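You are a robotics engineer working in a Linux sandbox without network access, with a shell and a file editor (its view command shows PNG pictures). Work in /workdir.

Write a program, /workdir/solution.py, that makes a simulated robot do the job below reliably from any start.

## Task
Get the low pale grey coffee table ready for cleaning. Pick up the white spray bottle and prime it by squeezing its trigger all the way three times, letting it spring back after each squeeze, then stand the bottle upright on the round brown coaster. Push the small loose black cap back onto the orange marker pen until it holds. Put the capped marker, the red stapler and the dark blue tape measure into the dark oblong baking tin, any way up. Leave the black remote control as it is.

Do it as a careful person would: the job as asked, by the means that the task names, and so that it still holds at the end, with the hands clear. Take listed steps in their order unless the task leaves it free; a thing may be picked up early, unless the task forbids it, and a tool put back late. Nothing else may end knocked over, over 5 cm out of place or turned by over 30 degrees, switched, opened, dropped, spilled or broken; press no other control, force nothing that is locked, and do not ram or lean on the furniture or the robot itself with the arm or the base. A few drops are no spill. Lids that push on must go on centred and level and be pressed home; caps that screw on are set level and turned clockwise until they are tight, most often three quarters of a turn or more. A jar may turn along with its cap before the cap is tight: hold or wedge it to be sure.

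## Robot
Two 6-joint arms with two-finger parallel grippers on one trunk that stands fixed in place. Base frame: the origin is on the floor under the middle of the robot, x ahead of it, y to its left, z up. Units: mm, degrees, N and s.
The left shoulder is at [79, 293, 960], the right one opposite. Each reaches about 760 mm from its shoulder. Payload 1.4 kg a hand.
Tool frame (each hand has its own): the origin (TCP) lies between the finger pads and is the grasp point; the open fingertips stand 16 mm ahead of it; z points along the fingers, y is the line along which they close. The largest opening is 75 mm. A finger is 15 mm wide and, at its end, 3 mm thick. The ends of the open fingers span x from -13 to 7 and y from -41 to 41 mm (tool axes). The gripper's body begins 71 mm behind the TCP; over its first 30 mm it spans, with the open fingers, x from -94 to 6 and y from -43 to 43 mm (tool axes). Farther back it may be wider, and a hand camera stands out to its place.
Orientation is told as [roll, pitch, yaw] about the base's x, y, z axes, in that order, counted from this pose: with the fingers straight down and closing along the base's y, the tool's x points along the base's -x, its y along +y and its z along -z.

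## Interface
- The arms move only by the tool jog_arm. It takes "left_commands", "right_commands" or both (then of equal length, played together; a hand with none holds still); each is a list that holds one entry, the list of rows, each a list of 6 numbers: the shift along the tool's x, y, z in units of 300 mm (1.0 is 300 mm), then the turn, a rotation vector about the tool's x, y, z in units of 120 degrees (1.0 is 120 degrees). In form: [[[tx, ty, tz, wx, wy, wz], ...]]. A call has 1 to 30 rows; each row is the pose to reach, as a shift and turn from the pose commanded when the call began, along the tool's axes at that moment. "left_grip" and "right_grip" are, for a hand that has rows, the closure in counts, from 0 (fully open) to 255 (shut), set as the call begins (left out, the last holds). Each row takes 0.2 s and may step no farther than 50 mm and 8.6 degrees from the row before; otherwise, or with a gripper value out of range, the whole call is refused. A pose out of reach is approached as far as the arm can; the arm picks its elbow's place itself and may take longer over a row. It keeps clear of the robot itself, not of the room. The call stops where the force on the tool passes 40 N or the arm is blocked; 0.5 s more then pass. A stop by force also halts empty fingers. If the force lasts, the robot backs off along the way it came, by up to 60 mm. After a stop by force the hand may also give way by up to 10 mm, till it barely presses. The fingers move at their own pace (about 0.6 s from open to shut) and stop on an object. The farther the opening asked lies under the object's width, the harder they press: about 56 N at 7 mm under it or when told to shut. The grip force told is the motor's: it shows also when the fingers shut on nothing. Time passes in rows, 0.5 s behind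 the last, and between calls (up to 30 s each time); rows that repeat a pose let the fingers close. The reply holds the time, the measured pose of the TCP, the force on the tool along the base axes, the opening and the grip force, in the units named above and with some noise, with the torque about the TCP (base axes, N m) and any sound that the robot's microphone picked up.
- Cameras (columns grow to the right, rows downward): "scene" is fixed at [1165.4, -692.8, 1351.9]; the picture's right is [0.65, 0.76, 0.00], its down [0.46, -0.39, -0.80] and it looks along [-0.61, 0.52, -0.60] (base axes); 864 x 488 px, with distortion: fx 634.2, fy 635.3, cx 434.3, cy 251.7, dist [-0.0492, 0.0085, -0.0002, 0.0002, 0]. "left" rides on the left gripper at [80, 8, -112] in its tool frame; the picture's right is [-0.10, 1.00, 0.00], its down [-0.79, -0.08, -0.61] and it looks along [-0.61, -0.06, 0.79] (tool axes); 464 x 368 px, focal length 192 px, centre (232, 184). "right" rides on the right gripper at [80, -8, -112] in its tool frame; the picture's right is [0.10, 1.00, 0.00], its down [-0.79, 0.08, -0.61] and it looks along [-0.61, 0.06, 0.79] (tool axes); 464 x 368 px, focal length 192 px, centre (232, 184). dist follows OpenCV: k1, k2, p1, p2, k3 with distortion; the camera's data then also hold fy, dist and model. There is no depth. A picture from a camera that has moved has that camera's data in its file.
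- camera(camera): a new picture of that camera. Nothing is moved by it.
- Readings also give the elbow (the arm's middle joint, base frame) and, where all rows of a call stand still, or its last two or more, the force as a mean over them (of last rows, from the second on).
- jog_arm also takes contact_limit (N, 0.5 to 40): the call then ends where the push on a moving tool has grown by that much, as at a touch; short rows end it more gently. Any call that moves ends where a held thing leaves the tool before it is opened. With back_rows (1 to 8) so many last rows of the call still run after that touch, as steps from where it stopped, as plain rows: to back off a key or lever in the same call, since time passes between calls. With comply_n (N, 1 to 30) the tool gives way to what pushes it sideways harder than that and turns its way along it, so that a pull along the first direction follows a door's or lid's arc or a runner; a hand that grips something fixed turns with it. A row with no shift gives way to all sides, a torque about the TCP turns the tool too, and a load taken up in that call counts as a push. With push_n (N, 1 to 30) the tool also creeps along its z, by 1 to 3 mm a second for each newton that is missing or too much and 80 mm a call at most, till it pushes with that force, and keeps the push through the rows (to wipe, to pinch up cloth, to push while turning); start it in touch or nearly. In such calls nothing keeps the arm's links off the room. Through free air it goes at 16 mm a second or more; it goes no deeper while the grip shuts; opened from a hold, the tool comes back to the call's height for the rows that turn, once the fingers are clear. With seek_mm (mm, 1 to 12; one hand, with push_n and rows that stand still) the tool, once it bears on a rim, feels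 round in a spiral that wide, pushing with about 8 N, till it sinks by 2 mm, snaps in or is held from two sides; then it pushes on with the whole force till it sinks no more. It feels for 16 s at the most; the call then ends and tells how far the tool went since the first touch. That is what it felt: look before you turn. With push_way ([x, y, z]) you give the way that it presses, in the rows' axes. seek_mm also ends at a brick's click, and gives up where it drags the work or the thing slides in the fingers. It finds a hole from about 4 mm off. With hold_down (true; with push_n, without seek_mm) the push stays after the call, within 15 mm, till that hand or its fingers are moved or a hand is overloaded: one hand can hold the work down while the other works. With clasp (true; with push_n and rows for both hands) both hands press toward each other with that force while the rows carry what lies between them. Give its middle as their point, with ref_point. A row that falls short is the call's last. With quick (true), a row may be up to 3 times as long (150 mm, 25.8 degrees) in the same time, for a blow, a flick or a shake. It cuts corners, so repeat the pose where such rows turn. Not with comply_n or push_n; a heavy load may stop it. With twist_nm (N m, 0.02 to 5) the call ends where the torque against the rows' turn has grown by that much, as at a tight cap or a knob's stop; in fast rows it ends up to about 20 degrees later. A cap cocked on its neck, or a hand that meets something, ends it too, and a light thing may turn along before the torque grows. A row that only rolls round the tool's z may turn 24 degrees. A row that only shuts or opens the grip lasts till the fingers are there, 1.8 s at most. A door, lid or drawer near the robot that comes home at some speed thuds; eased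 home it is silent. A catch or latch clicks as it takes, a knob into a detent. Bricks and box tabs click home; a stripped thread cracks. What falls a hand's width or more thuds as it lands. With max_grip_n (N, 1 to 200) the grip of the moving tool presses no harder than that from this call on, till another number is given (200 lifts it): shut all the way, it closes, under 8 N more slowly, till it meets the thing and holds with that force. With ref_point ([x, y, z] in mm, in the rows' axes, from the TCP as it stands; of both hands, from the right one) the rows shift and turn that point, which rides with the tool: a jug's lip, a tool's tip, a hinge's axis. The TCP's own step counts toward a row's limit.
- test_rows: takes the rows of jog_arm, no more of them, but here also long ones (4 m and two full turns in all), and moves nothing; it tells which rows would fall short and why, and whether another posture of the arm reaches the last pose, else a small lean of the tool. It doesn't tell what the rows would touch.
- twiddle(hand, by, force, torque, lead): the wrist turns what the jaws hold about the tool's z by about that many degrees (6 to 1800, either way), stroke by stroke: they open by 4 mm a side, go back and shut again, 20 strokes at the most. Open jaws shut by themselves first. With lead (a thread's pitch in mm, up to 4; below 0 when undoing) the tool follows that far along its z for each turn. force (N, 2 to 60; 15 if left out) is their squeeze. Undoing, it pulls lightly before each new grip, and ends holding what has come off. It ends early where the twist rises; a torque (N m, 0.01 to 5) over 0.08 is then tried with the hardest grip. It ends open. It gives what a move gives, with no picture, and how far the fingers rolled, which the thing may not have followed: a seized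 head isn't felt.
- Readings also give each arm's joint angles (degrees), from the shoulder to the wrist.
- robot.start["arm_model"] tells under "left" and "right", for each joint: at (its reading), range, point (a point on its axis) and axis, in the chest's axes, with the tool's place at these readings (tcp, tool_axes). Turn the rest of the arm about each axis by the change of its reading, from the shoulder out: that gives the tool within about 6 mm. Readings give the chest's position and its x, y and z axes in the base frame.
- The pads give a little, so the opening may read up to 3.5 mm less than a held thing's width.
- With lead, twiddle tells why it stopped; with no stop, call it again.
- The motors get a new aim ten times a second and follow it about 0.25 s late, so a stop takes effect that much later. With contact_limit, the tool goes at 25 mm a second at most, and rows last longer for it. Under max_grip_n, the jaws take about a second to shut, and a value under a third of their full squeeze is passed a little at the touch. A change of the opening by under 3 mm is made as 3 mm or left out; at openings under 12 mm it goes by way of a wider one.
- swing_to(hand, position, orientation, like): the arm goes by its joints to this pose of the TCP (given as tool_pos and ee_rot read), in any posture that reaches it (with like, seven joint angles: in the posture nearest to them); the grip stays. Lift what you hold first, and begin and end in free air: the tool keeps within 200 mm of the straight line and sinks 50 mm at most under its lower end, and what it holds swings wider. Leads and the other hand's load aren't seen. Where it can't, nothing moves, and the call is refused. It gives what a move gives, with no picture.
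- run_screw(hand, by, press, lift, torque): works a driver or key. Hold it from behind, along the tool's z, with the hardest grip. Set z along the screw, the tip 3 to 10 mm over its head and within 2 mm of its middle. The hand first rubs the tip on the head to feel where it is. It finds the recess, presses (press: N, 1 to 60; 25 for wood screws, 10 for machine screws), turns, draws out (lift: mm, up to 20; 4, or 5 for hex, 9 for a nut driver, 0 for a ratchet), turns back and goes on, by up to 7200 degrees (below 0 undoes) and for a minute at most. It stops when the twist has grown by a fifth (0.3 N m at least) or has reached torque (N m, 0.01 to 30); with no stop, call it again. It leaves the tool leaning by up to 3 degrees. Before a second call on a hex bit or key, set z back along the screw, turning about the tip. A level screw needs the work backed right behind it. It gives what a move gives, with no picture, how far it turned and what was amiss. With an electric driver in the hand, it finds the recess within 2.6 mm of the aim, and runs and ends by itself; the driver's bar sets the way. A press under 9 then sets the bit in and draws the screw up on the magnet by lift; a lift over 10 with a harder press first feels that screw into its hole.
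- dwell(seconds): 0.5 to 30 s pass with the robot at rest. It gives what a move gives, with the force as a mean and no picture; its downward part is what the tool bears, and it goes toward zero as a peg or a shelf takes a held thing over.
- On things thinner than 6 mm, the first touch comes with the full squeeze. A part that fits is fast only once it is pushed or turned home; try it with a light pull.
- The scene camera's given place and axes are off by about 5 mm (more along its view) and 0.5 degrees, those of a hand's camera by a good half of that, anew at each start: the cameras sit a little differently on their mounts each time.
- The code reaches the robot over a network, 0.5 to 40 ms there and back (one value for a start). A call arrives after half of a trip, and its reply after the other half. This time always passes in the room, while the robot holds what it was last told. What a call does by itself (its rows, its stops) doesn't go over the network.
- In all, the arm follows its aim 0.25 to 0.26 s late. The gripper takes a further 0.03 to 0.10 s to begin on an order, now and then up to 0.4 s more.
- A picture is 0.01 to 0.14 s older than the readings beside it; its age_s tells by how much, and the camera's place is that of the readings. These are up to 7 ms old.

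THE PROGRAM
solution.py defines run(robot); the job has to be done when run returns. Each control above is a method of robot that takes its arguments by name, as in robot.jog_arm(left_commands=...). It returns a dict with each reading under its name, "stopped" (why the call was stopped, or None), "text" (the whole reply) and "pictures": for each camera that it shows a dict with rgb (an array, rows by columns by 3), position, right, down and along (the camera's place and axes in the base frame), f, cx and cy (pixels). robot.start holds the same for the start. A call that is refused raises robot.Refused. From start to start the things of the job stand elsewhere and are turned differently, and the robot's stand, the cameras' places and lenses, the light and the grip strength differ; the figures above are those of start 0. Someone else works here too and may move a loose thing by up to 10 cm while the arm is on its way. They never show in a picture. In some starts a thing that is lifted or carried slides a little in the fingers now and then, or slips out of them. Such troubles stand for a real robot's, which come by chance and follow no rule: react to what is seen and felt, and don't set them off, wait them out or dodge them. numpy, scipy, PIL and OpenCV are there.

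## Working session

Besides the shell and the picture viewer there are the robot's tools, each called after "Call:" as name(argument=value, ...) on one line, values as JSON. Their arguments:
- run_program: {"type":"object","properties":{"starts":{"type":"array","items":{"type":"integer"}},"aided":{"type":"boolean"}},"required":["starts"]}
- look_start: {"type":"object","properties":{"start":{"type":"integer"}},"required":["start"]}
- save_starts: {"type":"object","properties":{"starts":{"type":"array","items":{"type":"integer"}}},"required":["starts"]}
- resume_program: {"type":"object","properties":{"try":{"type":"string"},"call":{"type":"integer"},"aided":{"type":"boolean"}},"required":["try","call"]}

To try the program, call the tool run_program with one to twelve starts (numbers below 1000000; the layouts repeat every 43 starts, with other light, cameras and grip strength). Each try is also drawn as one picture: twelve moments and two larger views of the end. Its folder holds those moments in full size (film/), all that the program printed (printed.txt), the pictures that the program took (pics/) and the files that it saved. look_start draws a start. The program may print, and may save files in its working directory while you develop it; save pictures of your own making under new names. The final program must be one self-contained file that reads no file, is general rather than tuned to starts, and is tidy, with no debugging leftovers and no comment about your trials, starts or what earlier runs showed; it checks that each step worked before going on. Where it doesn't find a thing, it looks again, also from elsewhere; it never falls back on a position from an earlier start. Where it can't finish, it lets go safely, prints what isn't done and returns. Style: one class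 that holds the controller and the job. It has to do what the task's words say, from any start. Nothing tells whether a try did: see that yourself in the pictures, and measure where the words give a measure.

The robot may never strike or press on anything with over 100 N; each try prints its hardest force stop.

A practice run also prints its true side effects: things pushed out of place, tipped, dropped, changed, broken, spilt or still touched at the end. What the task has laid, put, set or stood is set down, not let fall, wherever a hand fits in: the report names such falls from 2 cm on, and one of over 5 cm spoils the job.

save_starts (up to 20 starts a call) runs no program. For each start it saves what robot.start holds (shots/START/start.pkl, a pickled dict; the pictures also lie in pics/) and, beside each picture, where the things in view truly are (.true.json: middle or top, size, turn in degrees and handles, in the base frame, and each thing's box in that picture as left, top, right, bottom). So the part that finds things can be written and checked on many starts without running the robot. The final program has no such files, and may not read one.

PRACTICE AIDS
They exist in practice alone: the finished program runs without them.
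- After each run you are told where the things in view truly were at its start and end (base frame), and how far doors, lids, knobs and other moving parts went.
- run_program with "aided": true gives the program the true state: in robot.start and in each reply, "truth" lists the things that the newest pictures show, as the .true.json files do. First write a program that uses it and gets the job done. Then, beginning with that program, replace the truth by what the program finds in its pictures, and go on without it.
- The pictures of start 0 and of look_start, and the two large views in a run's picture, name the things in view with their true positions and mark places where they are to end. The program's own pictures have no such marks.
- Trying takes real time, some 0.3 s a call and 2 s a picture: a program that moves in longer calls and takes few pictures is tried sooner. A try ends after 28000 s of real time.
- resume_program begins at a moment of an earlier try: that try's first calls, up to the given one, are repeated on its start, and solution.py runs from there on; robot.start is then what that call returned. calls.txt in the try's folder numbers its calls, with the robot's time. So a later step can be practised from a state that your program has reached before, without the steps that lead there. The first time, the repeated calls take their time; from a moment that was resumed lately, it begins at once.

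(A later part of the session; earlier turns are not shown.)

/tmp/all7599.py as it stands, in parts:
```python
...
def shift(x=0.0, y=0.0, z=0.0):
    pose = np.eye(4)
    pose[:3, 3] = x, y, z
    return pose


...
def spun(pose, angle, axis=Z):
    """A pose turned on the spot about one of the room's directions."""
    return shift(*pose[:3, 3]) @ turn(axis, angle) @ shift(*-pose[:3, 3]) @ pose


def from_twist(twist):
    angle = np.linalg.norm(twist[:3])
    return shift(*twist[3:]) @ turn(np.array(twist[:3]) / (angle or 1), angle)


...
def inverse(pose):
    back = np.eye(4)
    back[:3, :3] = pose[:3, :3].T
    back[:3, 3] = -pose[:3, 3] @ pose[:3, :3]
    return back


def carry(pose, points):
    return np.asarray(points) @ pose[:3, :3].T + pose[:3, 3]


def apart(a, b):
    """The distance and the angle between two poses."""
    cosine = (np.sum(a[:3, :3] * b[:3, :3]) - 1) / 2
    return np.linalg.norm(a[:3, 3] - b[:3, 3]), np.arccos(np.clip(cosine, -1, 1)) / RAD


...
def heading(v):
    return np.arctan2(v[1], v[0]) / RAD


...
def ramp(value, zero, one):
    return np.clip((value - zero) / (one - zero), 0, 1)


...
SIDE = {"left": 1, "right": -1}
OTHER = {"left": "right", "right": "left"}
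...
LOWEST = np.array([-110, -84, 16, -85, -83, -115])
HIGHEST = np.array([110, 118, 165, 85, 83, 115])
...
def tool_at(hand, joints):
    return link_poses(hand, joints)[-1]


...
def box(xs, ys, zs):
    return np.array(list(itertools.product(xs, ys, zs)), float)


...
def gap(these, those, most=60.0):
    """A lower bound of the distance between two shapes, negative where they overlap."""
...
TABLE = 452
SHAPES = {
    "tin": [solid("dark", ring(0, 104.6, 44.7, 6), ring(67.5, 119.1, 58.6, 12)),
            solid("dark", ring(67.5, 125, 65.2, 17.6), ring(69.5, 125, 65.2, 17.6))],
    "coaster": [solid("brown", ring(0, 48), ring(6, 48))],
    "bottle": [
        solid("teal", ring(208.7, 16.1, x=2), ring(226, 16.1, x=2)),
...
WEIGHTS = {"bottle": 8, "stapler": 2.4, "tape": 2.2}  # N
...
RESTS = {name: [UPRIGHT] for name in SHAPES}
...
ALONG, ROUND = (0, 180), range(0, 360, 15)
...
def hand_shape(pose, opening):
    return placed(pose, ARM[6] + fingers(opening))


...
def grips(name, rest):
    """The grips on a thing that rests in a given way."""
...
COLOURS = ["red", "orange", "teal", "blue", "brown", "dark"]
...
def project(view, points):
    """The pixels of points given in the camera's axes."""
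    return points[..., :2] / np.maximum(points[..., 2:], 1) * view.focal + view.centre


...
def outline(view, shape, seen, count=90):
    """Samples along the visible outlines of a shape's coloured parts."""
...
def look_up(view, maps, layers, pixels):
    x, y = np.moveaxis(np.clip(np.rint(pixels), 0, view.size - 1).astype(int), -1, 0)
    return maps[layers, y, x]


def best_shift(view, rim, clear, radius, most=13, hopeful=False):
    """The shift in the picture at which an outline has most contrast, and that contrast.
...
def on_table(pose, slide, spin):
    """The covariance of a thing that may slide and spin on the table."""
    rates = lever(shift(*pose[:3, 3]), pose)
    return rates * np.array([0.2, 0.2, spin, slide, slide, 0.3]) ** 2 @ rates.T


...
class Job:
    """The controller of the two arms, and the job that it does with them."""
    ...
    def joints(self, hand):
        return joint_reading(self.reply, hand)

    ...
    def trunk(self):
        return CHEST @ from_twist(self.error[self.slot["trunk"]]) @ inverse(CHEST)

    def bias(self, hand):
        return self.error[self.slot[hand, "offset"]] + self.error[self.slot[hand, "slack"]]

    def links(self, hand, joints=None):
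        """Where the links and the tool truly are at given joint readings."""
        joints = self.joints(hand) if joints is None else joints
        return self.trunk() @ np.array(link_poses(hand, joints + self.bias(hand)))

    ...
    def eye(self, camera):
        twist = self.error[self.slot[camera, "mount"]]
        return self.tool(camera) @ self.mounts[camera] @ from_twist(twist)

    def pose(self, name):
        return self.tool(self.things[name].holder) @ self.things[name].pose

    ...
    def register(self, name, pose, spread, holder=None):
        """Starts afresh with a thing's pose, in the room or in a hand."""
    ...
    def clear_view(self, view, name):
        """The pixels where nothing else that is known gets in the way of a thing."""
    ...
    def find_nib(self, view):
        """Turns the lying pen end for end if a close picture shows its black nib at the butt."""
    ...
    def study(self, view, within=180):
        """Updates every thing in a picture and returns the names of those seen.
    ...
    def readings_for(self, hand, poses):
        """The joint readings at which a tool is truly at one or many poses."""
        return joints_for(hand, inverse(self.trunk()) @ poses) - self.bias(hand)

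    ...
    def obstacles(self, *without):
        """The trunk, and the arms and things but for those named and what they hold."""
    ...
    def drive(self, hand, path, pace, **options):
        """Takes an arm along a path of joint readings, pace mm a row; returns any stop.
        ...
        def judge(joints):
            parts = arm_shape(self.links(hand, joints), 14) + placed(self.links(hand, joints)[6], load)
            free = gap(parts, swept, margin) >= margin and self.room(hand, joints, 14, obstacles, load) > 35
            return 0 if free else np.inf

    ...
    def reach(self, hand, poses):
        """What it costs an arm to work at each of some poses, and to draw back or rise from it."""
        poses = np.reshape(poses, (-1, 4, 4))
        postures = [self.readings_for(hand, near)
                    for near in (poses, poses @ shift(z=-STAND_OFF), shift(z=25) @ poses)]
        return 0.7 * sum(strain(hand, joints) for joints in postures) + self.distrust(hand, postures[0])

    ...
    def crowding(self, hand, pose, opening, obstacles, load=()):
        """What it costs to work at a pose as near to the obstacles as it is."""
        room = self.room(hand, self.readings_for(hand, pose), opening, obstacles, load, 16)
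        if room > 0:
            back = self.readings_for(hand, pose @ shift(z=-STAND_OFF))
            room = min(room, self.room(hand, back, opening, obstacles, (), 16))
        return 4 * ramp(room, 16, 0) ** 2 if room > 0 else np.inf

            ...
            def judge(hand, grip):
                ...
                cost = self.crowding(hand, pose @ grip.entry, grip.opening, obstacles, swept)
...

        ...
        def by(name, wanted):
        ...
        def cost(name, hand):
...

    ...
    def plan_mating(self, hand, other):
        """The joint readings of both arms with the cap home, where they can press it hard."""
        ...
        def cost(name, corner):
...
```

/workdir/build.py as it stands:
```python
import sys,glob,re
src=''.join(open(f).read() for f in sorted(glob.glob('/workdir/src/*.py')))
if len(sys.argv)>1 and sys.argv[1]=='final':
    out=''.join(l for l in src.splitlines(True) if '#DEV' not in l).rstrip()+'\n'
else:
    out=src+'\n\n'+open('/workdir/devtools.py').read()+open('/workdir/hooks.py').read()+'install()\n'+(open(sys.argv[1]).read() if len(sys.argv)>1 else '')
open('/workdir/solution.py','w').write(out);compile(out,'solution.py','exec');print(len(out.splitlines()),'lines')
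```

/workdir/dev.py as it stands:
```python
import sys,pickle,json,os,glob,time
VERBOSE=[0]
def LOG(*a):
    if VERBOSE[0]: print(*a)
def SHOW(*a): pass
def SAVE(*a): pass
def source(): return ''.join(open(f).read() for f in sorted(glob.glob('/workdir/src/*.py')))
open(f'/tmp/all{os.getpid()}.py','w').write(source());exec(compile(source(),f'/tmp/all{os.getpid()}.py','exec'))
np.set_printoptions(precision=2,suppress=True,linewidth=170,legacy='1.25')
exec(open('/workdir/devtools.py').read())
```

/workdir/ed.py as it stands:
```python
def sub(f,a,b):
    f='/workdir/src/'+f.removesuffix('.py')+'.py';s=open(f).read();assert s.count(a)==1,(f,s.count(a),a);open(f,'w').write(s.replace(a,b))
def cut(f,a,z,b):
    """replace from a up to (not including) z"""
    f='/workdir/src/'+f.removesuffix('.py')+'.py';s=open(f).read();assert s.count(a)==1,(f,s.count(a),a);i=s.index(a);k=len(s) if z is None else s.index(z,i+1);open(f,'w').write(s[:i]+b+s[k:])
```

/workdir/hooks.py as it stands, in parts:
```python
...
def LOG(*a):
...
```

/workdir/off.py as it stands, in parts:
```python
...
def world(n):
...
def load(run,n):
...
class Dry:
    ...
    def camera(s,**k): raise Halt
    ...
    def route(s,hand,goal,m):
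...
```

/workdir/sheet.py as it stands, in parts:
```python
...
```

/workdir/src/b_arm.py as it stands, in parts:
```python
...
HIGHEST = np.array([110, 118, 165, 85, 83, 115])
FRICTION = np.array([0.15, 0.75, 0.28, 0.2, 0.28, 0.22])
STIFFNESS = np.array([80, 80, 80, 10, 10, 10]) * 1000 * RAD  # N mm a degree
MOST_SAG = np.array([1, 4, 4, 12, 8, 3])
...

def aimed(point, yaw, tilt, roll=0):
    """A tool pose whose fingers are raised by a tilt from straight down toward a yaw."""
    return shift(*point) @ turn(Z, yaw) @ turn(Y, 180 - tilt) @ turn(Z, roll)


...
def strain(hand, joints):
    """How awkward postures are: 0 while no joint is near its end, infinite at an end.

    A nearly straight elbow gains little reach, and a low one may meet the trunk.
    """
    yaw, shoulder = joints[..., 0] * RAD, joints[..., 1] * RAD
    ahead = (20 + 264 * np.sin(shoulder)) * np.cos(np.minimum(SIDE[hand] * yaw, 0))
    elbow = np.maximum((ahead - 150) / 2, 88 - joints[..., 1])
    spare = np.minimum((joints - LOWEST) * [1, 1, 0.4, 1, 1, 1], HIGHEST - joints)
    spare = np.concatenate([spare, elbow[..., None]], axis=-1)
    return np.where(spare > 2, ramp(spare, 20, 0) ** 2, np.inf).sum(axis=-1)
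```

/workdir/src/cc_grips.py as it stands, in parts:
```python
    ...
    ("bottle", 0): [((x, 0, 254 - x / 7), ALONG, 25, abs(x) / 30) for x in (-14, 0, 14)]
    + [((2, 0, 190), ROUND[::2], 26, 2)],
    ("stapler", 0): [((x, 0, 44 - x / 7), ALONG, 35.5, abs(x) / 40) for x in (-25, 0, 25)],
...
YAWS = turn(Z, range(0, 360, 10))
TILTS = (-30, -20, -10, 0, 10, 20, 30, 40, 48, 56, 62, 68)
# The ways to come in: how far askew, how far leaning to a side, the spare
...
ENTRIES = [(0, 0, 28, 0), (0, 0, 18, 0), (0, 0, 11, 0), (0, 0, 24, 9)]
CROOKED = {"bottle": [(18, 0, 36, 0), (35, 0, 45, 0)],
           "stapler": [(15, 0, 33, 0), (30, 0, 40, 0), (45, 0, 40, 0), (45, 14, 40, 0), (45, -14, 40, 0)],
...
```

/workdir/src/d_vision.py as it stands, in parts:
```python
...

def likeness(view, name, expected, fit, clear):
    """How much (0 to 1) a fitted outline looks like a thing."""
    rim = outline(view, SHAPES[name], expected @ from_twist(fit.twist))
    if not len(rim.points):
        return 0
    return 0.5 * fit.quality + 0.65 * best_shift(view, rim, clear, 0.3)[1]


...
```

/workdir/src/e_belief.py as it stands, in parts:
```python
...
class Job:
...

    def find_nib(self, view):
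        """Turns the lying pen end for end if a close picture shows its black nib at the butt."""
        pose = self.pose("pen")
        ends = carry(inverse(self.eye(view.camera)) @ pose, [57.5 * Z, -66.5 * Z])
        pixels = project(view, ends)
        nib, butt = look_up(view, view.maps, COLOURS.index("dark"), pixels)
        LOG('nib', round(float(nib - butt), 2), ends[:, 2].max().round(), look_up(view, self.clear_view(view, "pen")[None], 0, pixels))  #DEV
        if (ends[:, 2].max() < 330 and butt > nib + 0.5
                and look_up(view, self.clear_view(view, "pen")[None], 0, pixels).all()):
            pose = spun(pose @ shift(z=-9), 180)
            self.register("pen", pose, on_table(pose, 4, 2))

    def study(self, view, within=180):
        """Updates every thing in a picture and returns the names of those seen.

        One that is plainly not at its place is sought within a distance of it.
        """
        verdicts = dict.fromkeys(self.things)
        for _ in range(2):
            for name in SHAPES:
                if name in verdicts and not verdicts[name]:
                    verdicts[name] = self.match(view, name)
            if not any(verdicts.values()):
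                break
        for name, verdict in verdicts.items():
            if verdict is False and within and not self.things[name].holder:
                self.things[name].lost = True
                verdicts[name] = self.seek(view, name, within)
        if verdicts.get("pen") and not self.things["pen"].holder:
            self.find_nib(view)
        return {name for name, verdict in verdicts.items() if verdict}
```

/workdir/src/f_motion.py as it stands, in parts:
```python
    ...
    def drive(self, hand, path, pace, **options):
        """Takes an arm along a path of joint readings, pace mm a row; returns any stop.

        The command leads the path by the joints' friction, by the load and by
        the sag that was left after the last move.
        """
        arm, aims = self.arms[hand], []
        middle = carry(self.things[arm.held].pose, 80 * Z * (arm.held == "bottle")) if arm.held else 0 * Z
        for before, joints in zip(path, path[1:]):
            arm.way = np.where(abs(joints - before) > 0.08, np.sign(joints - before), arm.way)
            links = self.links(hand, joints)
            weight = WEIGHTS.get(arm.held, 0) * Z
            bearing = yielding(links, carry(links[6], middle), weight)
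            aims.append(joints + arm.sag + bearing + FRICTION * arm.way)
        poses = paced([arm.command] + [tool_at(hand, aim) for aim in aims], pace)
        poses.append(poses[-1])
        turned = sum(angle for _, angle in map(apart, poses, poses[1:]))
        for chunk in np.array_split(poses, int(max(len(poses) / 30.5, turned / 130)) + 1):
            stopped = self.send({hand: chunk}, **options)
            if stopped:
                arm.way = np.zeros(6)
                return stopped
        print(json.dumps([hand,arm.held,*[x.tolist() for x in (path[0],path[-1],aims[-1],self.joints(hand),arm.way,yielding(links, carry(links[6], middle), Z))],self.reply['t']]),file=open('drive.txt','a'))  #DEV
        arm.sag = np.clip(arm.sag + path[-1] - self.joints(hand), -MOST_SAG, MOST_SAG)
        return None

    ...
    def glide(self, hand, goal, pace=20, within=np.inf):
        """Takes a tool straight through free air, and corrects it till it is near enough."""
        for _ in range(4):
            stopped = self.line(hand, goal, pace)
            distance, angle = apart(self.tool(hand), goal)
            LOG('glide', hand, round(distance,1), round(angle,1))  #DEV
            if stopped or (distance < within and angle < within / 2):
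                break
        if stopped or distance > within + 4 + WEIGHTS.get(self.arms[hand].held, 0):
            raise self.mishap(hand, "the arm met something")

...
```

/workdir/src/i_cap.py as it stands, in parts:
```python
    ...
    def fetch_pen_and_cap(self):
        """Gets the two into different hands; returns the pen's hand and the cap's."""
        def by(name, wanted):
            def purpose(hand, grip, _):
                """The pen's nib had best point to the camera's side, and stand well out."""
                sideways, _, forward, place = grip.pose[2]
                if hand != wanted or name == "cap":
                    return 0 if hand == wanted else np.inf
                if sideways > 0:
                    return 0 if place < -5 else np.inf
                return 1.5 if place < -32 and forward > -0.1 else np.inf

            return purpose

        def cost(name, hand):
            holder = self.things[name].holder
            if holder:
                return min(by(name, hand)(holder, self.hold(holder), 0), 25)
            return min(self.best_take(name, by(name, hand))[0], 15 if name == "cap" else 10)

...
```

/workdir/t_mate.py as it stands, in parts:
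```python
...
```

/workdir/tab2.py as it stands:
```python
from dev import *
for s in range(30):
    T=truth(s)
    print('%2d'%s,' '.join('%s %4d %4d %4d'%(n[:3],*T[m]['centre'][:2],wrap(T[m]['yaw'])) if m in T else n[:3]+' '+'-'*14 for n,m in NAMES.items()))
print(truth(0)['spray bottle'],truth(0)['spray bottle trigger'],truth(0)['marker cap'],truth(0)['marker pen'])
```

View /workdir/v/o.jpg

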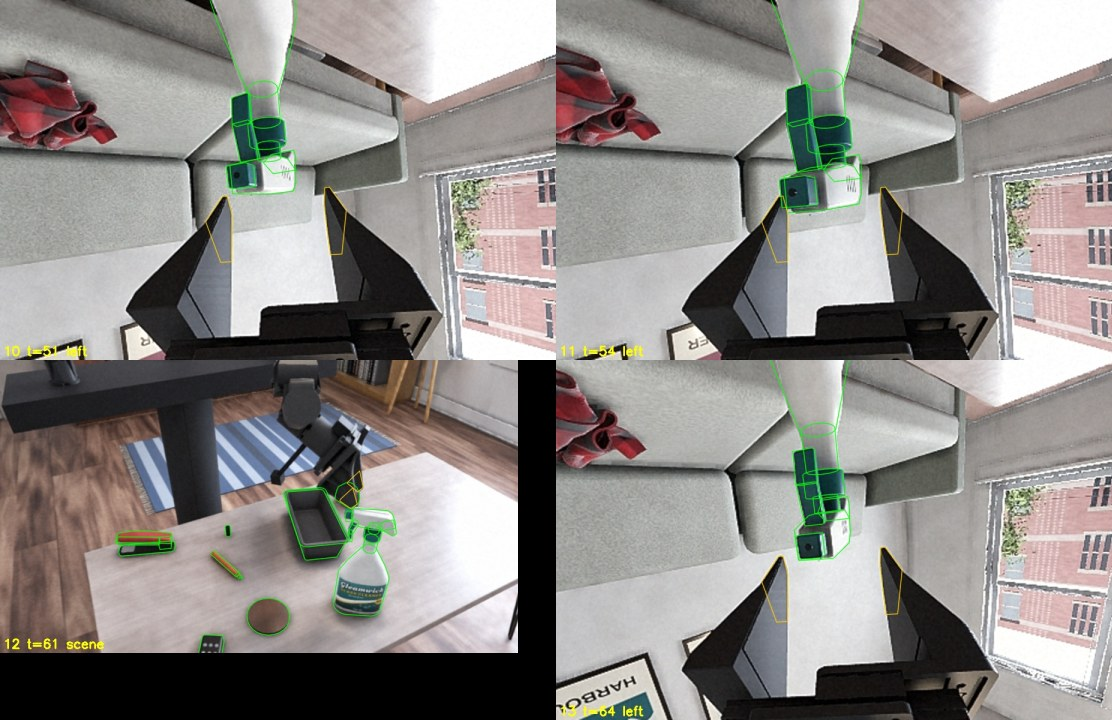

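```bash
cd /workdir && cat off.py t_job.py; cat > t_dbg.py <<'EOF'
from off import *
j=Job.__new__(Job);j.__dict__.update(pickle.load(open('runs/024_start4/primebottle.state','rb')))
P=j.pose('bottle');print(P[:3,3],heading(P[:2,0]),j.error[:6],j.bias('left'))
G=grips('bottle',0);print(len(G),collections.Counter(round(g.pose[2,3]) for g in G))
for hand in SIDE:
    c=j.reach(hand,P@np.array([g.entry for g in G]));print(hand,np.isfinite(c).sum())
    for i in np.argsort(c)[:5]:
        g=G[i];print(round(c[i],1),g.pose[:3,3],j.readings_for(hand,P@g.entry),j.crowding(hand,P@g.entry,g.opening,j.obstacles('bottle',*SIDE)) if np.isfinite(c[i]) else '')
N=[g for g in G if g.pose[2,3]<200];print(collections.Counter((round(heading(g.pose[:2,2])),round(np.degrees(np.arccos(-g.pose[2,2])))) for g in N if g.pose[2,2]>-0.7))
EOF
sed -i '1a import collections' t_dbg.py; timeout 200 python t_dbg.py
```

```text
from dev import *
class Fake:
    Refused=KeyError
    def __init__(s,n): s.start=pickle.load(open(f'/workdir/shots/{n}/start.pkl','rb'))
def setjoints(j,hand,q):
    s=-SIDE[hand];j.reply=dict(j.reply);j.reply[hand+'_joint angles']=[s*q[0],q[1],0,q[2],q[3],s*q[4]+90,s*q[5]]
def world(n):
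    j=Job(Fake(n));T=true_poses(n)
    for k,p in T.items(): j.register(k,settled(k,p),on_table(p,1,1))
    for h in SIDE: setjoints(j,h,parked(h))
    j.field=ConvexHull([p[:2,3] for p in T.values()]).equations
    return j
def load(run,n):
    st,cam,raw=pickle.load(open(glob.glob(f'/workdir/runs/{run}*')[0]+'/ov/%03d.pkl'%n,'rb'));raw['rgb']=cv2.imdecode(raw['rgb'],1)
    j=Job.__new__(Job);j.__dict__.update(st);v=make_view(cam,raw);v.raw=raw;return j,v
def shots(run):
    d=glob.glob(f'/workdir/runs/{run}*')[0];S=[]
    for r,c,raw in pickle.load(open(d+'/shots.pkl','rb')):
        v=make_view(c['camera'],raw);v.raw=raw;S.append((r,v))
    n=int(d.split('start')[-1]);return n,Job(Fake(n)),S
from sheet import sheet
class Halt(Exception): pass
class Dry:
    """follows commands exactly; stops at a picture"""
    Refused=KeyError;n=0
    def __init__(s,j): s.j=j
    def test_rows(s,**k): return {'text':''}
    def camera(s,**k): raise Halt
    def dwell(s,**k): return s.j.reply
    def swing_to(s,**k): return s.j.reply
    def jog_arm(s,**k):
        j=s.j;old=j.reply
        for h in SIDE:
            if h+'_commands' in k:
                r=np.array(k[h+'_commands'][0][-1]);P=j.arms[h].command@from_twist(np.r_[r[3:]*120,r[:3]*300]);setjoints(j,h,joints_for(h,P)-FRICTION*j.arms[h].way)
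            if h+'_grip' in k: j.reply=dict(j.reply);j.reply[h+'_width']=max(75*(1-k[h+'_grip']/255),j.arms[h].width if j.arms[h].held else 0)
        new=dict(j.reply,stopped=None,text='');j.reply=old;return new
def dry(run,n):
    if isinstance(n,str): j=Job.__new__(Job);j.__dict__.update(pickle.load(open(glob.glob(f'/workdir/runs/{run}*')[0]+f'/{n}.state','rb')))
    else: j,v=load(run,n);j.study(v)
    j.robot=Dry(j);return j
def explain(j,hand,q):
    L=j.links(hand,q);arm=arm_shape(L,j.opening(hand))[1:]+placed(L[6],j.load(hand))
    o={'trunk':TRUNK,'arm':arm_shape(j.links(OTHER[hand]),j.opening(OTHER[hand]))}|{n:j.solids(n) for n,t in j.things.items() if t.holder!=hand}
    return {k:round(gap(arm,p)) for k,p in o.items() if gap(arm,p)<60},'low',round(lowest(arm)-TABLE),'leeway',round(j.leeway({hand:q}))
def spy():
    old=Job.route
    def route(s,hand,goal,m):
        r=old(s,hand,goal,m)
        if not r and m<15: LOG("NOPATH",hand,s.joints(hand).round(),explain(s,hand,s.joints(hand)),goal.round(),explain(s,hand,goal))
        return r
    Job.route=route
from off import *
import sys,multiprocessing,io,contextlib
spy();G=Job.route.__closure__[0].cell_contents.__globals__
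def one(a):
    n,seed=a;L=[];G['LOG']=globals()['LOG']=lambda *a:L.append(a);sys.modules['off'].LOG=G['LOG'];G['CHECK']=lambda *a:0;G['traceback']=__import__('traceback')
    j=world(n);r=np.random.default_rng(seed*100+n)
    j.error[j.slot['trunk']]=r.normal(0,[.3,.8,1.5,8,8,5])
    for h in SIDE: j.error[j.slot[h,'offset']]=r.normal(0,1.8,6);j.arms[h].command=tool_at(h,parked(h));j.arms[h].adrift=False
    j.robot=d=Dry(j);d.w=50;j.reply=dict(j.reply,text='',stopped=None)
    j.look=lambda c:set(j.things);j.sight_tip=lambda c:True;y0=j.pose('pen')[1,3];fl=n in(3,13);j.field=ConvexHull([*(j.pose(k)[:2,3] for k in j.things),*box((360 if fl else j.pose('pen')[0,3]-130,560),(max(y0-230,-310),310),(0,))[:,:2]]).equations;j.survey=lambda:0
    take,sg=j.take,j.set_grip
    def take2(name,hand,grip): d.w=grip.width;take(name,hand,grip);d.w=50
    def sg2(hand,o,*a): sg(hand,o if o else d.w)
    j.take,j.set_grip=take2,sg2
    def ph(a,b): j.line(b,j.in_line(0,j.tool(b)));return True
    j.press_home=ph
    if PRE: PRE(j,r)
    t=time.time()
    with contextlib.redirect_stdout(io.StringIO()) as o: j.run()
    tk=' '.join(l[1][:3]+l[2][0].upper() for l in L if l[0]=='take');tr=list(dict.fromkeys(str(l[1])+'@'+'>'.join(f for f,_ in l[2][-4:]) for l in L if l[0]=='TROUBLE'))
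    np_=[l for l in L if l[0]=='NOPATH'][:1]
    return f"{n:2d} {time.time()-t:3.0f}s {tk} {'' if 'is done' in o.getvalue() else o.getvalue().splitlines()[-1][:90]} {tr[:3] or ''} {np_ or ''}"
PRE=None
if __name__=='__main__':
    os.chdir('/tmp');seed=int(sys.argv[1]);ns=list(map(int,sys.argv[2:])) or range(30)
    with multiprocessing.Pool(2) as p:
        for s in p.imap(one,[(n,seed) for n in ns]): print(s,flush=True)
[701.19 141.1  451.93] 83.49393744128399 [ -0.29  -0.92   0.13 -13.4    7.09  -4.49] [ 0.04 -0.37  0.05 -2.42  0.14  0.45]
488 Counter({256: 146, 254: 142, 252: 130, 260: 12, 262: 10, 261: 10, 264: 8, 263: 8, 265: 6, 259: 6, 258: 4, 257: 4, 255: 2})
left 0
inf [-14.   0. 256.] [ -5.22    nan    nan    nan  29.67 -88.77] 
inf [-14.   0. 256.] [ -5.22    nan    nan    nan  29.67 -88.77] 
inf [-14.   0. 256.] [ -5.22    nan    nan    nan  29.67 -88.77] 
inf [ -9.5    0.   263.79] [ -4.83    nan    nan    nan  29.66 -88.33] 
inf [-14.   0. 256.] [  -5.67     nan     nan     nan   28.26 -109.85] 
right 0
inf [-14.   0. 256.] [ 40.44    nan    nan    nan  22.37 -37.13] 
inf [-14.   0. 256.] [ 40.44    nan    nan    nan  22.37 -37.13] 
inf [-14.   0. 256.] [ 40.44    nan    nan    nan  22.37 -37.13] 
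inf [ -9.5    0.   263.79] [ 40.65    nan    nan    nan  22.3  -36.93] 
inf [-14.   0. 256.] [ 42.02    nan    nan    nan  27.75 -53.94] 
Counter()
```

```bash
cd /workdir && cat > t_dbg2.py <<'EOF'
from off import *
R=[]
for f in glob.glob('runs/0[12]*/drive.txt'):
    for l in open(f):
        try: h,held,p0,p1,aim,got,way,y,t=json.loads(l)
        except: continue
        p0,p1,got=map(np.array,(p0,p1,got))
        if held!='bottle' and abs(p1-p0).max()<16: R.append((p1[2],apart(tool_at(h,p1),tool_at(h,got))[0]))
R=np.array(R)
for a,b in((0,28),(28,35),(35,45),(45,60),(60,90),(90,170)):
    s=R[(R[:,0]>=a)&(R[:,0]<b),1];print(a,b,len(s),np.percentile(s,[50,90]).round(1) if len(s) else '',np.sort(s)[-4:].round(0))
EOF
timeout 100 python t_dbg2.py; timeout 100 python tab2.py | head -40
```

```text
0 28 5 [ 6.5 19.2] [ 4.  6. 17. 21.]
28 35 10 [4.9 7.9] [ 7.  7.  7. 11.]
35 45 54 [3.1 6.6] [7. 7. 8. 8.]
45 60 178 [2.  4.9] [ 7.  8.  8. 11.]
60 90 544 [2.1 4.4] [ 9.  9. 10. 13.]
90 170 279 [1.8 4.7] [ 7.  8.  9. 18.]
 0 bot  669  140   -7 coa  640   18 -101 pen  437 -119  107 cap  320  -68    0 tin  430   41    0 sta  357 -350    6 tap  286  206 -143 rem  695 -268   60
 1 bot  663  106   90 coa  625  -50   42 pen  435 -101  107 cap  318  -50    0 tin  379  117  179 sta  281 -224 -130 tap  367  331  -54 rem  693 -250   60
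 2 bot  596  307 -153 coa  579  104  100 pen  387   43  107 cap  270   94    0 tin  368  201  176 sta  414  -63 -145 tap  434  334   52 rem  645 -106   60
 3 bot  262  -67   24 coa  315   50 -173 pen  479  101  -73 cap  596   50 -180 tin  526 -116  -84 sta  647  227 -102 tap  403 -305   81 rem  221  250 -120
 4 bot  699  135   83 coa  635  -84  158 pen  437  -85  108 cap  320  -34    0 tin  418  147 -174 sta  474 -182 -165 tap  394  288  132 rem  695 -234   60
 5 bot  520   -4  -70 coa  511 -157  -49 pen  348 -151  107 cap  231 -100    0 tin  318   40  -91 sta  279 -274   96 tap  325  207  161 rem --------------
 6 bot  685  166   59 coa  622  -32  -72 pen  437  -57  107 cap  320   -6    0 tin  421  215  161 sta  275 -228   70 tap  345  390   12 rem --------------
 7 bot  646  237  -16 coa  658   10 -165 pen  441  -51  107 cap  324    0    0 tin  423  123   16 sta  285 -254  134 tap  481  317   42 rem --------------
 8 bot  653  146  -34 coa  654  -38   98 pen  387  -76  108 cap  270  -25    0 tin  352   84 -179 sta  350 -280  -76 tap  435  299  -13 rem  645 -225   60
 9 bot  629  199  -30 coa  655    0  -89 pen  438   -1  107 cap  321   50    0 tin  415  161  -11 sta  307 -213   -9 tap  368  317   91 rem --------------
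10 bot  567  146   56 coa  651  -26   26 pen  387  -79  107 cap  270  -28    0 tin  358  156  -73 sta  342 -325   84 tap  345  351  -22 rem  645 -228   60
11 bot  572    9   64 coa  600 -134   -1 pen  348 -151  108 cap  231 -100    0 tin  301   12  169 sta  313 -308   -5 tap  397  210   90 rem  606 -300   60
12 bot  603  213   34 coa  667   97  105 pen  531  -55  153 cap  412 -101   45 tin  313   37  -18 sta  567 -218 -116 tap  386  245   45 rem --------------
13 bot  303 -130  -32 coa  283  118   99 pen  485  101  -73 cap  602   50 -180 tin  528  -77    6 sta  552  264    6 tap  498 -317   67 rem  227  250 -120
14 bot  652  -66  -41 coa  626 -243  -93 pen  437 -234  107 cap  320 -183    0 tin  380  -63    0 sta  370 -499   90 tap  369   68  -83 rem --------------
15 bot  586   78  141 coa  550  -85   57 pen  397 -101  107 cap  280  -50    0 tin  355  138  153 sta  371 -247   56 tap  354  313  179 rem --------------
16 bot  588  238   73 coa  599  -46  -69 pen  437  -66  107 cap  320  -15    0 tin  380  105    0 sta  387 -278  134 tap  359  243  -84 rem  695 -215   60
17 bot  653   64 -174 coa  729 -156 -101 pen  538 -151  107 cap  421 -100    0 tin  429    8 -180 sta  562 -287 -176 tap  377  124  164 rem --------------
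18 bot  631  178   25 coa  653  -64    9 pen  487  -46  107 cap  370    5    0 tin  469  231   92 sta  335 -158   -3 tap  350  311  -41 rem --------------
19 bot  564  148 -141 coa  629  -45   54 pen  437  -99  107 cap  320  -48    0 tin  329   80 -167 sta  323 -326 -110 tap  311  232  -44 rem --------------
20 bot  662 -115   42 coa  673 -264  158 pen  437 -324  107 cap  320 -273    0 tin  376 -161  168 sta  281 -441  124 tap  430  -38  172 rem --------------
21 bot  633  164  -15 coa  662  -29   73 pen  417  -51  107 cap  300    0    0 tin  360  120    0 sta  391 -271  -42 tap  276  321   96 rem  675 -200   60
22 bot  649  119  142 coa  602 -133    4 pen  437 -119  108 cap  320  -68    0 tin  426   87 -156 sta  287 -232 -160 tap  442  268  133 rem --------------
23 bot  621    6  106 coa  633 -153  102 pen  419 -151  108 cap  302 -100    0 tin  449   55  110 sta  267 -281   31 tap  277  227   65 rem  677 -300   60
24 bot  518  -91   38 coa  545 -219  175 pen  387 -276  107 cap  270 -225    0 tin  264  -60    5 sta  348 -519  111 tap  468  109  171 rem  645 -425   60
25 bot  556  -97  -92 coa  669 -154  136 pen  495 -201  107 cap  378 -150    0 tin  367   12 -164 sta  523 -444   83 tap  390  173  -74 rem  753 -350   60
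26 bot  668 -209    1 coa  658 -325  164 pen  437 -338  107 cap  320 -287    0 tin  409 -138    5 sta  266 -496  175 tap  327   41  115 rem --------------
27 bot  524  101  109 coa  599  -43   71 pen  407 -101  107 cap  290  -50    0 tin  314  105   14 sta  489 -245  -60 tap  271  257   49 rem --------------
28 bot  517 -154   61 coa  615 -310 -123 pen  387 -351  107 cap  270 -300    0 tin  290 -181  -18 sta  210 -507   61 tap  376  -31  160 rem --------------
29 bot  578  273  173 coa  645   52  107 pen  437   -8  107 cap  320   43    0 tin  368  186 -178 sta  477 -167  127 tap  354  366   58 rem --------------
{'name': 'spray bottle', 'centre': [669.0, 140.0, 587.0], 'size': [111.0, 58.0, 270.0], 'yaw': -7.0, 'tilt': 0, 'foot_top_z': [452.0, 722.0], 'box': [571, 207, 633, 348]} {'name': 'spray bottle trigger', 'centre': [632.0, 145.0, 677.0], 'handles': [[625.0, 146.0, 672.0]], 'moves': 'turns', 'axis': [-0.13, -0.99, 0.0], 'pivot': [636.0, 144.0, 700.0], 'now': -0.0, 'shut_open': [0.0, 20.0], 'box': [590, 224, 600, 242]} {'name': 'marker cap', 'centre': [320.0, -68.0, 467.0], 'size': [14.0, 14.0, 31.0], 'yaw': 0.0, 'tilt': 0, 'foot_top_z': [452.0, 483.0], 'box': [400, 276, 407, 292]} {'name': 'marker pen', 'centre': [437.0, -119.0, 459.0], 'size': [14.0, 14.0, 124.0], 'yaw': 107.0, 'tilt': 90, 'foot_top_z': [452.0, 466.0], 'box': [394, 311, 446, 339]}
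```

```bash
cd /workdir && cat > /tmp/e2.py <<'EOF'
import sys; sys.path.insert(0,'/workdir')
from ed import *
# friction by reach
sub('b_arm','FRICTION = np.array([0.15, 0.75, 0.28, 0.2, 0.28, 0.22])\n','')
sub('b_arm','def aimed(point','''def friction(links):
    """How many degrees the joints trail their command; the more, the farther the arm is out."""
    out = np.linalg.norm((links[5] - links[0])[:2, 3]) / 400
    return np.maximum([0.14, 0.27, -0.14, -0.2, 0.27, 0.2] + out * np.array([0, 0.47, 0.37, 0.36, 0, 0]), 0.05)


def aimed(point''')
sub('f_motion','FRICTION * arm.way','friction(links) * arm.way')
sub('f_motion','distance > within + 4 + WEIGHTS','distance > within + 6 + WEIGHTS')
sub('b_arm','''    spare = np.minimum((joints - LOWEST) * [1, 1, 0.4, 1, 1, 1], HIGHEST - joints)
    spare = np.concatenate([spare, elbow[..., None]], axis=-1)
    return np.where(spare > 2, ramp(spare, 20, 0) ** 2, np.inf).sum(axis=-1)''','''    spare = np.concatenate([np.minimum(joints - LOWEST, HIGHEST - joints), elbow[..., None]], axis=-1)
    straight = 5 * ramp(joints[..., 2], 52, 20) ** 2
    return np.where(spare > 2, ramp(spare, 20, 0) ** 2, np.inf).sum(axis=-1) + straight''')
sub('b_arm','A nearly straight elbow gains little reach, and a low one may meet the trunk.','A nearly straight elbow follows its commands badly, and a low one may meet the trunk.')
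# grips
sub('cc_grips','[((2, 0, 190), ROUND[::2], 26, 2)]','[((2, 0, 194), ROUND, 29.5, 1.5)]')
sub('cc_grips','56, 62, 68)','56, 62, 68, 76, 85)')
sub('cc_grips','[(18, 0, 36, 0), (35, 0, 45, 0)]','[(18, 0, 36, 0)]')
# nib
sub('d_vision','def likeness(view','''def nib_contrast(view, seen, clear):
    """How much darker a picture is at the pen's nib than behind its butt; 0 if either is hidden."""
    pixels = project(view, carry(seen, [57.5 * Z, -66.5 * Z]))
    nib, butt = look_up(view, view.maps, COLOURS.index("dark"), pixels)
    return (nib - butt) * look_up(view, clear[None], 0, pixels).all()


def likeness(view''')
sub('d_vision','''    rim = outline(view, SHAPES[name], expected @ from_twist(fit.twist))
    if not len(rim.points):
        return 0
    return 0.5 * fit.quality + 0.65 * best_shift(view, rim, clear, 0.3)[1]''','''    seen = expected @ from_twist(fit.twist)
    rim = outline(view, SHAPES[name], seen)
    if not len(rim.points):
        return 0
    bonus = 0.06 * np.tanh(nib_contrast(view, seen, clear)) if name == "pen" else 0
    return 0.5 * fit.quality + 0.65 * best_shift(view, rim, clear, 0.3)[1] + bonus''')
cut('e_belief','    def find_nib(','    def study(','''    def find_nib(self, view):
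        """Turns the lying pen end for end if a picture shows its black nib at the butt."""
        pose = self.pose("pen")
        if nib_contrast(view, inverse(self.eye(view.camera)) @ pose, self.clear_view(view, "pen")) < -1.1:
            LOG('nib flipped')  #DEV
            pose = spun(pose @ shift(z=-9), 180)
            self.register("pen", pose, on_table(pose, 4, 2))

''')
cut('i_cap','        def by(name, wanted):','        def cost(name, hand):','''        def by(name, wanted):
            def purpose(hand, grip, _):
                """The cap must not hide the nib from its hand's camera. The pen's
                nib had best point to the camera's side, and stand well out."""
                sideways, _, forward, place = grip.pose[2]
                if hand != wanted:
                    return np.inf
                if name == "cap":
                    hiding = abs(0.58 * sideways - 0.81 * forward)
                    return 0.6 * ramp(hiding, 0.5, 0.85) if hiding < 0.88 else np.inf
                if sideways > 0:
                    return 0 if place < -5 else np.inf
                return 1.5 if place < -32 and forward > -0.1 else np.inf

            return purpose

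''')
EOF
python /tmp/e2.py && sed -i 's/-FRICTION\*j.arms\[h\].way/-friction(link_poses(h,joints_for(h,P)))*j.arms[h].way/' off.py && python build.py && timeout 200 python t_dbg.py
```

```text
2092 lines
[701.19 141.1  451.93] 83.49393744128399 [ -0.29  -0.92   0.13 -13.4    7.09  -4.49] [ 0.04 -0.37  0.05 -2.42  0.14  0.45]
509 Counter({256: 144, 254: 141, 252: 116, 194: 20, 260: 12, 262: 10, 261: 10, 264: 8, 263: 8, 265: 6, 259: 6, 258: 6, 257: 6, 255: 4, 195: 4, 196: 3, 253: 1, 200: 1, 199: 1, 198: 1, 197: 1})
left 2
0.0 [  2.     8.73 196.18] [-16.53  94.23  60.72 -47.1   -9.7   -2.85] 0.0
0.3 [  2.     8.97 194.78] [-16.75 100.71  57.13 -59.11 -10.17  -1.34] 0.0
nan [  0.   0. 254.] [-0.76   nan   nan   nan 76.7  22.71] 
nan [ 14.   0. 252.] [ -7.03    nan    nan    nan   9.71 -90.81] 
nan [  0.   0. 254.] [ -1.59    nan    nan    nan  66.21 167.42] 
right 0
nan [  0.   0. 254.] [ 45.08    nan    nan    nan  59.82 174.09] 
nan [ 14.   0. 252.] [ 39.42    nan    nan    nan   8.99 -41.6 ] 
nan [ 14.   0. 252.] [ 39.42    nan    nan    nan   8.99 -41.6 ] 
nan [ 14.   0. 252.] [ 39.02    nan    nan    nan  11.08 -23.13] 
nan [ 14.   0. 252.] [ 41.93    nan    nan    nan  19.25 -56.04] 
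Counter({(180, 62): 6, (180, 68): 6, (180, 76): 6, (180, 85): 6, (0, 85): 1, (90, 76): 1, (90, 85): 1, (180, 56): 1, (-90, 76): 1, (-90, 85): 1})
```

```bash
cd /workdir && cat > /tmp/e3.py <<'EOF'
import sys; sys.path.insert(0,'/workdir')
from ed import *
sub('b_arm','''    straight = 5 * ramp(joints[..., 2], 52, 20) ** 2
    return np.where(spare > 2, ramp(spare, 20, 0) ** 2, np.inf).sum(axis=-1) + straight''','''    costs = ramp(spare, 20, 0) ** 2
    costs[..., 2] += 5 * ramp(joints[..., 2], 52, 20) ** 2
    return np.where(spare > 2, costs, np.inf).sum(axis=-1)''')
EOF
python /tmp/e3.py; python build.py; cat > t_dbg2.py <<'EOF'
from off import *
B=SHAPES['bottle']
for z in (190,194,198):
  for yaw in (0,45,90,135,180):
    for tilt in (56,68,76,85):
        P=aimed((2,0,z),yaw,tilt);o=[]
        for op,back in((40.5,0),(47.5,0),(57.5,0),(47.5,25),(37.5,0)):
            H=hand_shape(P@shift(z=-back),op);g=[gap(H,[b],9) for b in B];o.append((round(float(min(g))),int(np.argmin(g))))
        print(z,yaw,tilt,o)
EOF
timeout 100 python t_dbg2.py | awk 'NR<=40'
```

```text
2093 lines
190 0 56 [(-28, 2), (-28, 2), (-28, 2), (-3, 2), (-28, 2)]
190 0 68 [(-19, 2), (-19, 2), (-19, 2), (6, 2), (-19, 2)]
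190 0 76 [(-11, 2), (-11, 2), (-11, 2), (9, 0), (-11, 2)]
190 0 85 [(-1, 2), (-1, 2), (-1, 2), (9, 0), (-1, 2)]
190 45 56 [(-20, 5), (-17, 5), (-16, 2), (-16, 5), (-22, 5)]
190 45 68 [(-18, 5), (-19, 2), (-17, 2), (-11, 3), (-19, 5)]
190 45 76 [(-14, 2), (-17, 2), (-17, 2), (-8, 3), (-13, 5)]
190 45 85 [(-14, 3), (-13, 3), (-8, 3), (-7, 4), (-13, 3)]
190 90 56 [(-14, 6), (-14, 6), (-11, 6), (1, 6), (-14, 6)]
190 90 68 [(-6, 6), (-6, 6), (-6, 6), (8, 0), (-6, 6)]
190 90 76 [(-1, 6), (-1, 6), (-1, 6), (9, 0), (-1, 6)]
190 90 85 [(4, 0), (4, 6), (4, 4), (9, 0), (3, 0)]
190 135 56 [(-16, 6), (-13, 6), (-8, 6), (-12, 6), (-17, 6)]
190 135 68 [(-17, 6), (-13, 6), (-8, 6), (-8, 6), (-18, 6)]
190 135 76 [(-13, 6), (-11, 6), (-8, 6), (-2, 6), (-14, 6)]
190 135 85 [(-6, 6), (-4, 6), (-3, 6), (8, 6), (-7, 6)]
190 180 56 [(-3, 5), (-3, 5), (-3, 5), (8, 0), (-3, 5)]
190 180 68 [(4, 0), (7, 5), (7, 5), (8, 0), (3, 0)]
190 180 76 [(4, 0), (8, 0), (9, 0), (9, 0), (3, 0)]
190 180 85 [(4, 0), (8, 0), (9, 0), (9, 0), (3, 0)]
194 0 56 [(-25, 2), (-25, 2), (-25, 2), (0, 2), (-25, 2)]
194 0 68 [(-18, 2), (-18, 2), (-18, 2), (7, 2), (-18, 2)]
194 0 76 [(-10, 2), (-10, 2), (-10, 2), (9, 0), (-10, 2)]
194 0 85 [(-1, 2), (-1, 2), (-1, 2), (9, 0), (-1, 2)]
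194 45 56 [(-20, 5), (-17, 5), (-16, 2), (-17, 5), (-22, 5)]
194 45 68 [(-18, 5), (-19, 2), (-17, 2), (-10, 3), (-19, 5)]
194 45 76 [(-13, 2), (-17, 2), (-17, 2), (-8, 3), (-14, 5)]
194 45 85 [(-15, 3), (-13, 3), (-8, 3), (-7, 4), (-13, 3)]
194 90 56 [(-15, 6), (-15, 6), (-11, 6), (-1, 6), (-15, 6)]
194 90 68 [(-8, 6), (-8, 6), (-8, 6), (6, 6), (-8, 6)]
194 90 76 [(-4, 6), (-4, 6), (-4, 6), (9, 0), (-4, 6)]
194 90 85 [(1, 6), (1, 6), (1, 6), (9, 0), (1, 6)]
194 135 56 [(-15, 6), (-13, 6), (-8, 6), (-11, 6), (-16, 6)]
194 135 68 [(-17, 6), (-13, 6), (-8, 6), (-7, 6), (-18, 6)]
194 135 76 [(-16, 6), (-13, 6), (-8, 6), (-5, 6), (-17, 6)]
194 135 85 [(-8, 6), (-7, 6), (-4, 6), (6, 6), (-9, 6)]
194 180 56 [(0, 5), (0, 5), (0, 5), (8, 0), (0, 5)]
194 180 68 [(4, 0), (8, 0), (9, 5), (8, 0), (3, 0)]
194 180 76 [(4, 0), (8, 0), (9, 0), (9, 0), (3, 0)]
194 180 85 [(4, 0), (8, 0), (9, 0), (9, 0), (3, 0)]
```

```bash
cd /workdir && cat > /tmp/e3.py <<'EOF'
import sys; sys.path.insert(0,'/workdir')
from ed import *
sub('cc_grips','[((2, 0, 194), ROUND, 29.5, 1.5)]','[((2, 0, z), ROUND, 29.5, 1.5) for z in (187, 194)]')
EOF
python /tmp/e3.py; python build.py; timeout 200 python t_dbg.py | tail -1; OMP_NUM_THREADS=1 timeout 550 python t_job.py 0 | cut -c1-330
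```

```text
2093 lines
Counter({(180, 68): 12, (180, 76): 12, (180, 85): 12, (180, 62): 7, (90, 85): 5, (-90, 85): 5, (0, 85): 2, (90, 76): 2, (180, 56): 2, (-90, 76): 2, (75, 85): 1, (105, 85): 1, (120, 85): 1, (-120, 85): 1, (-105, 85): 1, (-75, 85): 1})
 0  49s botL botL penR capL penR capL penR capL marR staR tapL  ['no place to cap the pen@cap_pen>face_off>plan_mating'] 
 1  19s botL penR capL marL staR tapL   
 2  11s botL penR capL marL staL tapL   
 3   5s botL tapR Not done: cap the pen; put the marker in the tin; put the stapler in the tin ['no way to get hold of the cap@cap_pen>fetch_pen_and_cap>ready>clear_beside', 'the pen has no cap on@<lambda>>stow', 'no way to get hold of the stapler@stow>fetch>ready>clear_beside'] 
 4  15s botL botR penR capL marL staR staL tapL   
 5  18s botL penR penL capR penL capR staR tapL  ['no place to cap the pen@cap_pen>face_off>plan_mating'] 
 6  19s botL penR capL penR capL marL staR staL tapL  ['no place to cap the pen@cap_pen>face_off>plan_mating'] 
 7  10s botL penR capL marL staR tapL   
 8   7s botL penL capR staR tapL   
 9  15s botL penL capR staR staL tapL   
10  23s botL penR capL penR capL penR capL marL staR tapL  ['no place to cap the pen@cap_pen>face_off>plan_mating'] 
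11  13s botR penR penL capR penL capR staR tapL  ['no place to cap the pen@cap_pen>face_off>plan_mating'] 
12  16s botR penR capL staR tapL   
13  12s botR staL staR tapR Not done: cap the pen; put the marker in the tin ['no way to get hold of the cap@cap_pen>fetch_pen_and_cap>ready>clear_beside', 'the pen has no cap on@<lambda>>stow'] 
14   9s botR penR capL staR tapL   
15  12s botL penR capL marL staR tapL   
16  11s botL penR capL staR tapL   
17   8s botR penR capL staR tapL   
18  14s botL penR capL marL staR staL tapL   
19   7s botL penR capL staR tapL   
20  10s botR penR penL capR marR staR tapR   
21  10s botL penL capR staR tapL   
22  10s botL penR capL marR staR tapL   
23  18s botL botR penR capL marL staR tapL   
24  12s botR penR penR penL capR marL staR tapL   
25   8s botR penR capL staR tapL   
26  10s botR penR penL capR marR staR tapR   
27  12s botL penR capL marL staR tapL   
28  12s botR penR penL capR marR staR tapR   
29  16s botL penR capL marL staL tapL   
```

```bash
cd /workdir && cat t_mate.py; cat > t_m4.py <<'EOF'
from off import *
import multiprocessing
G=Job.route.__globals__
def one(a):
    hand,x,ptilt,ctilt=a;L=[];G['LOG']=lambda *a:L.append(a)
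    j=world(7);other=OTHER[hand];j.empty_hands=lambda:0;j.field=ConvexHull(box((300,560),(-280,310),(0,))[:,:2]).equations
    def grip(name,P): return inverse(RESTS[name][0])@P
    gp=grip('pen',aimed((x,0,TABLE+7),0,ptilt));
    if gp[2,0]<0: gp=grip('pen',aimed((x,0,TABLE+7),180,ptilt))
    gc=grip('cap',aimed((0,0,TABLE+25),0,ctilt))
    for h,n,g in((hand,'pen',gp),(other,'cap',gc)):
        j.register(n,inverse(g),np.zeros((6,6)),h);j.arms[h].held=n;j.arms[h].width=14;j.reply[h+'_width']=13
    st=collections.Counter();old=G['cheapest']
    def ch(o,judge,*k):
        o=list(o);st['finite']=sum(c[0]<np.inf for c in o)
        def jj(*s):
            r=judge(*s);st['ok' if r<np.inf else 'bad']+=1;return r
        return old(o,jj,*k)
    G['cheapest']=ch
    try: j.plan_mating(hand,other)
    except RuntimeError: pass
    G['cheapest']=old
    return f"{L[0][1]:5.1f}/{st['ok']}/{st['bad']}"
import collections
if __name__=='__main__':
    with multiprocessing.Pool(2) as p:
        for x in (-10,-22,-35,-46):
            for pt in (-10,10,30):
                print(x,pt,p.map(one,[('right',x,pt,ct) for ct in (0,10,20,30,40,56)]),flush=True)
EOF
OMP_NUM_THREADS=1 timeout 550 python t_m4.py
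```

```text
from off import *
G=Job.route.__globals__
def one(a):
    hand,x,yaw,tilt,ct=a;L=[];G['LOG']=lambda *a:L.append(a)
    j=world(0);other=OTHER[hand]
    for n,h,p in (('pen',hand,aimed((x,0,TABLE+18),yaw,tilt)),('cap',other,aimed((0,0,TABLE+25),0,ct))):
        j.register(n,inverse(p)@RESTS[n][0],np.zeros((6,6)),h);j.arms[h].held=n;j.arms[h].width=14;j.reply=dict(j.reply);j.reply[h+'_width']=14
    try: q=j.plan_mating(hand,other);P=j.links(hand,q[0])[6]@j.things['pen'].pose
    except RuntimeError: return '  -  '
    return '%5.1f'%L[-1][1]
if __name__=='__main__':
  with multiprocessing.Pool(2) as p:
    for yaw in (0,180):
      for x in (-46,-10,20):
        for ct in (0,35):
          print('nose to camera' if yaw==0 else 'butt to camera',x,'cap tilt',ct,*p.map(one,[('right',x,yaw,t,ct) for t in (-30,0,30)]),flush=True)
-10 -10 ['  6.8/1/268', '  4.2/1/32', '  4.5/1/82', '  4.5/1/74', '  4.9/1/102', '  5.1/1/67']
-10 10 ['  3.8/1/11', '  inf/0/500', '  4.6/1/155', '  4.2/1/68', '  4.2/1/30', '  5.2/1/138']
-10 30 ['  inf/0/500', '  inf/0/500', '  inf/0/500', '  3.8/1/44', '  3.9/1/32', '  4.7/1/125']
-22 -10 ['  4.3/1/40', '  3.9/1/9', '  3.9/1/6', '  3.6/1/0', '  3.8/1/0', '  4.5/1/9']
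-22 10 ['  3.8/1/13', '  4.6/5/145', '  4.4/1/103', '  3.9/1/15', '  4.1/2/19', '  4.7/1/35']
-22 30 ['  4.0/1/94', '  4.1/1/118', '  inf/0/500', '  3.8/1/44', '  3.9/1/29', '  4.4/1/41']
-35 -10 ['  4.2/3/27', '  3.9/3/6', '  3.8/1/5', '  3.8/1/1', '  3.9/1/1', '  4.5/3/6']
-35 10 ['  3.8/2/16', '  4.1/3/46', '  3.7/1/6', '  3.9/2/12', '  4.0/1/11', '  4.7/1/31']
-35 30 ['  3.9/1/57', '  3.8/1/45', '  8.6/3/497', '  3.7/1/24', '  3.9/1/26', '  4.4/1/32']
-46 -10 ['  4.2/11/13', '  3.8/5/2', '  3.8/3/3', '  3.8/1/1', '  3.9/1/1', '  4.4/2/4']
-46 10 ['  3.8/8/12', '  3.7/4/4', '  3.6/3/4', '  3.8/3/6', '  4.0/2/6', '  4.7/2/26']
-46 30 ['  3.6/5/20', '  3.8/5/36', '  3.9/3/53', '  3.7/4/20', '  3.9/6/21', '  4.4/2/29']
```

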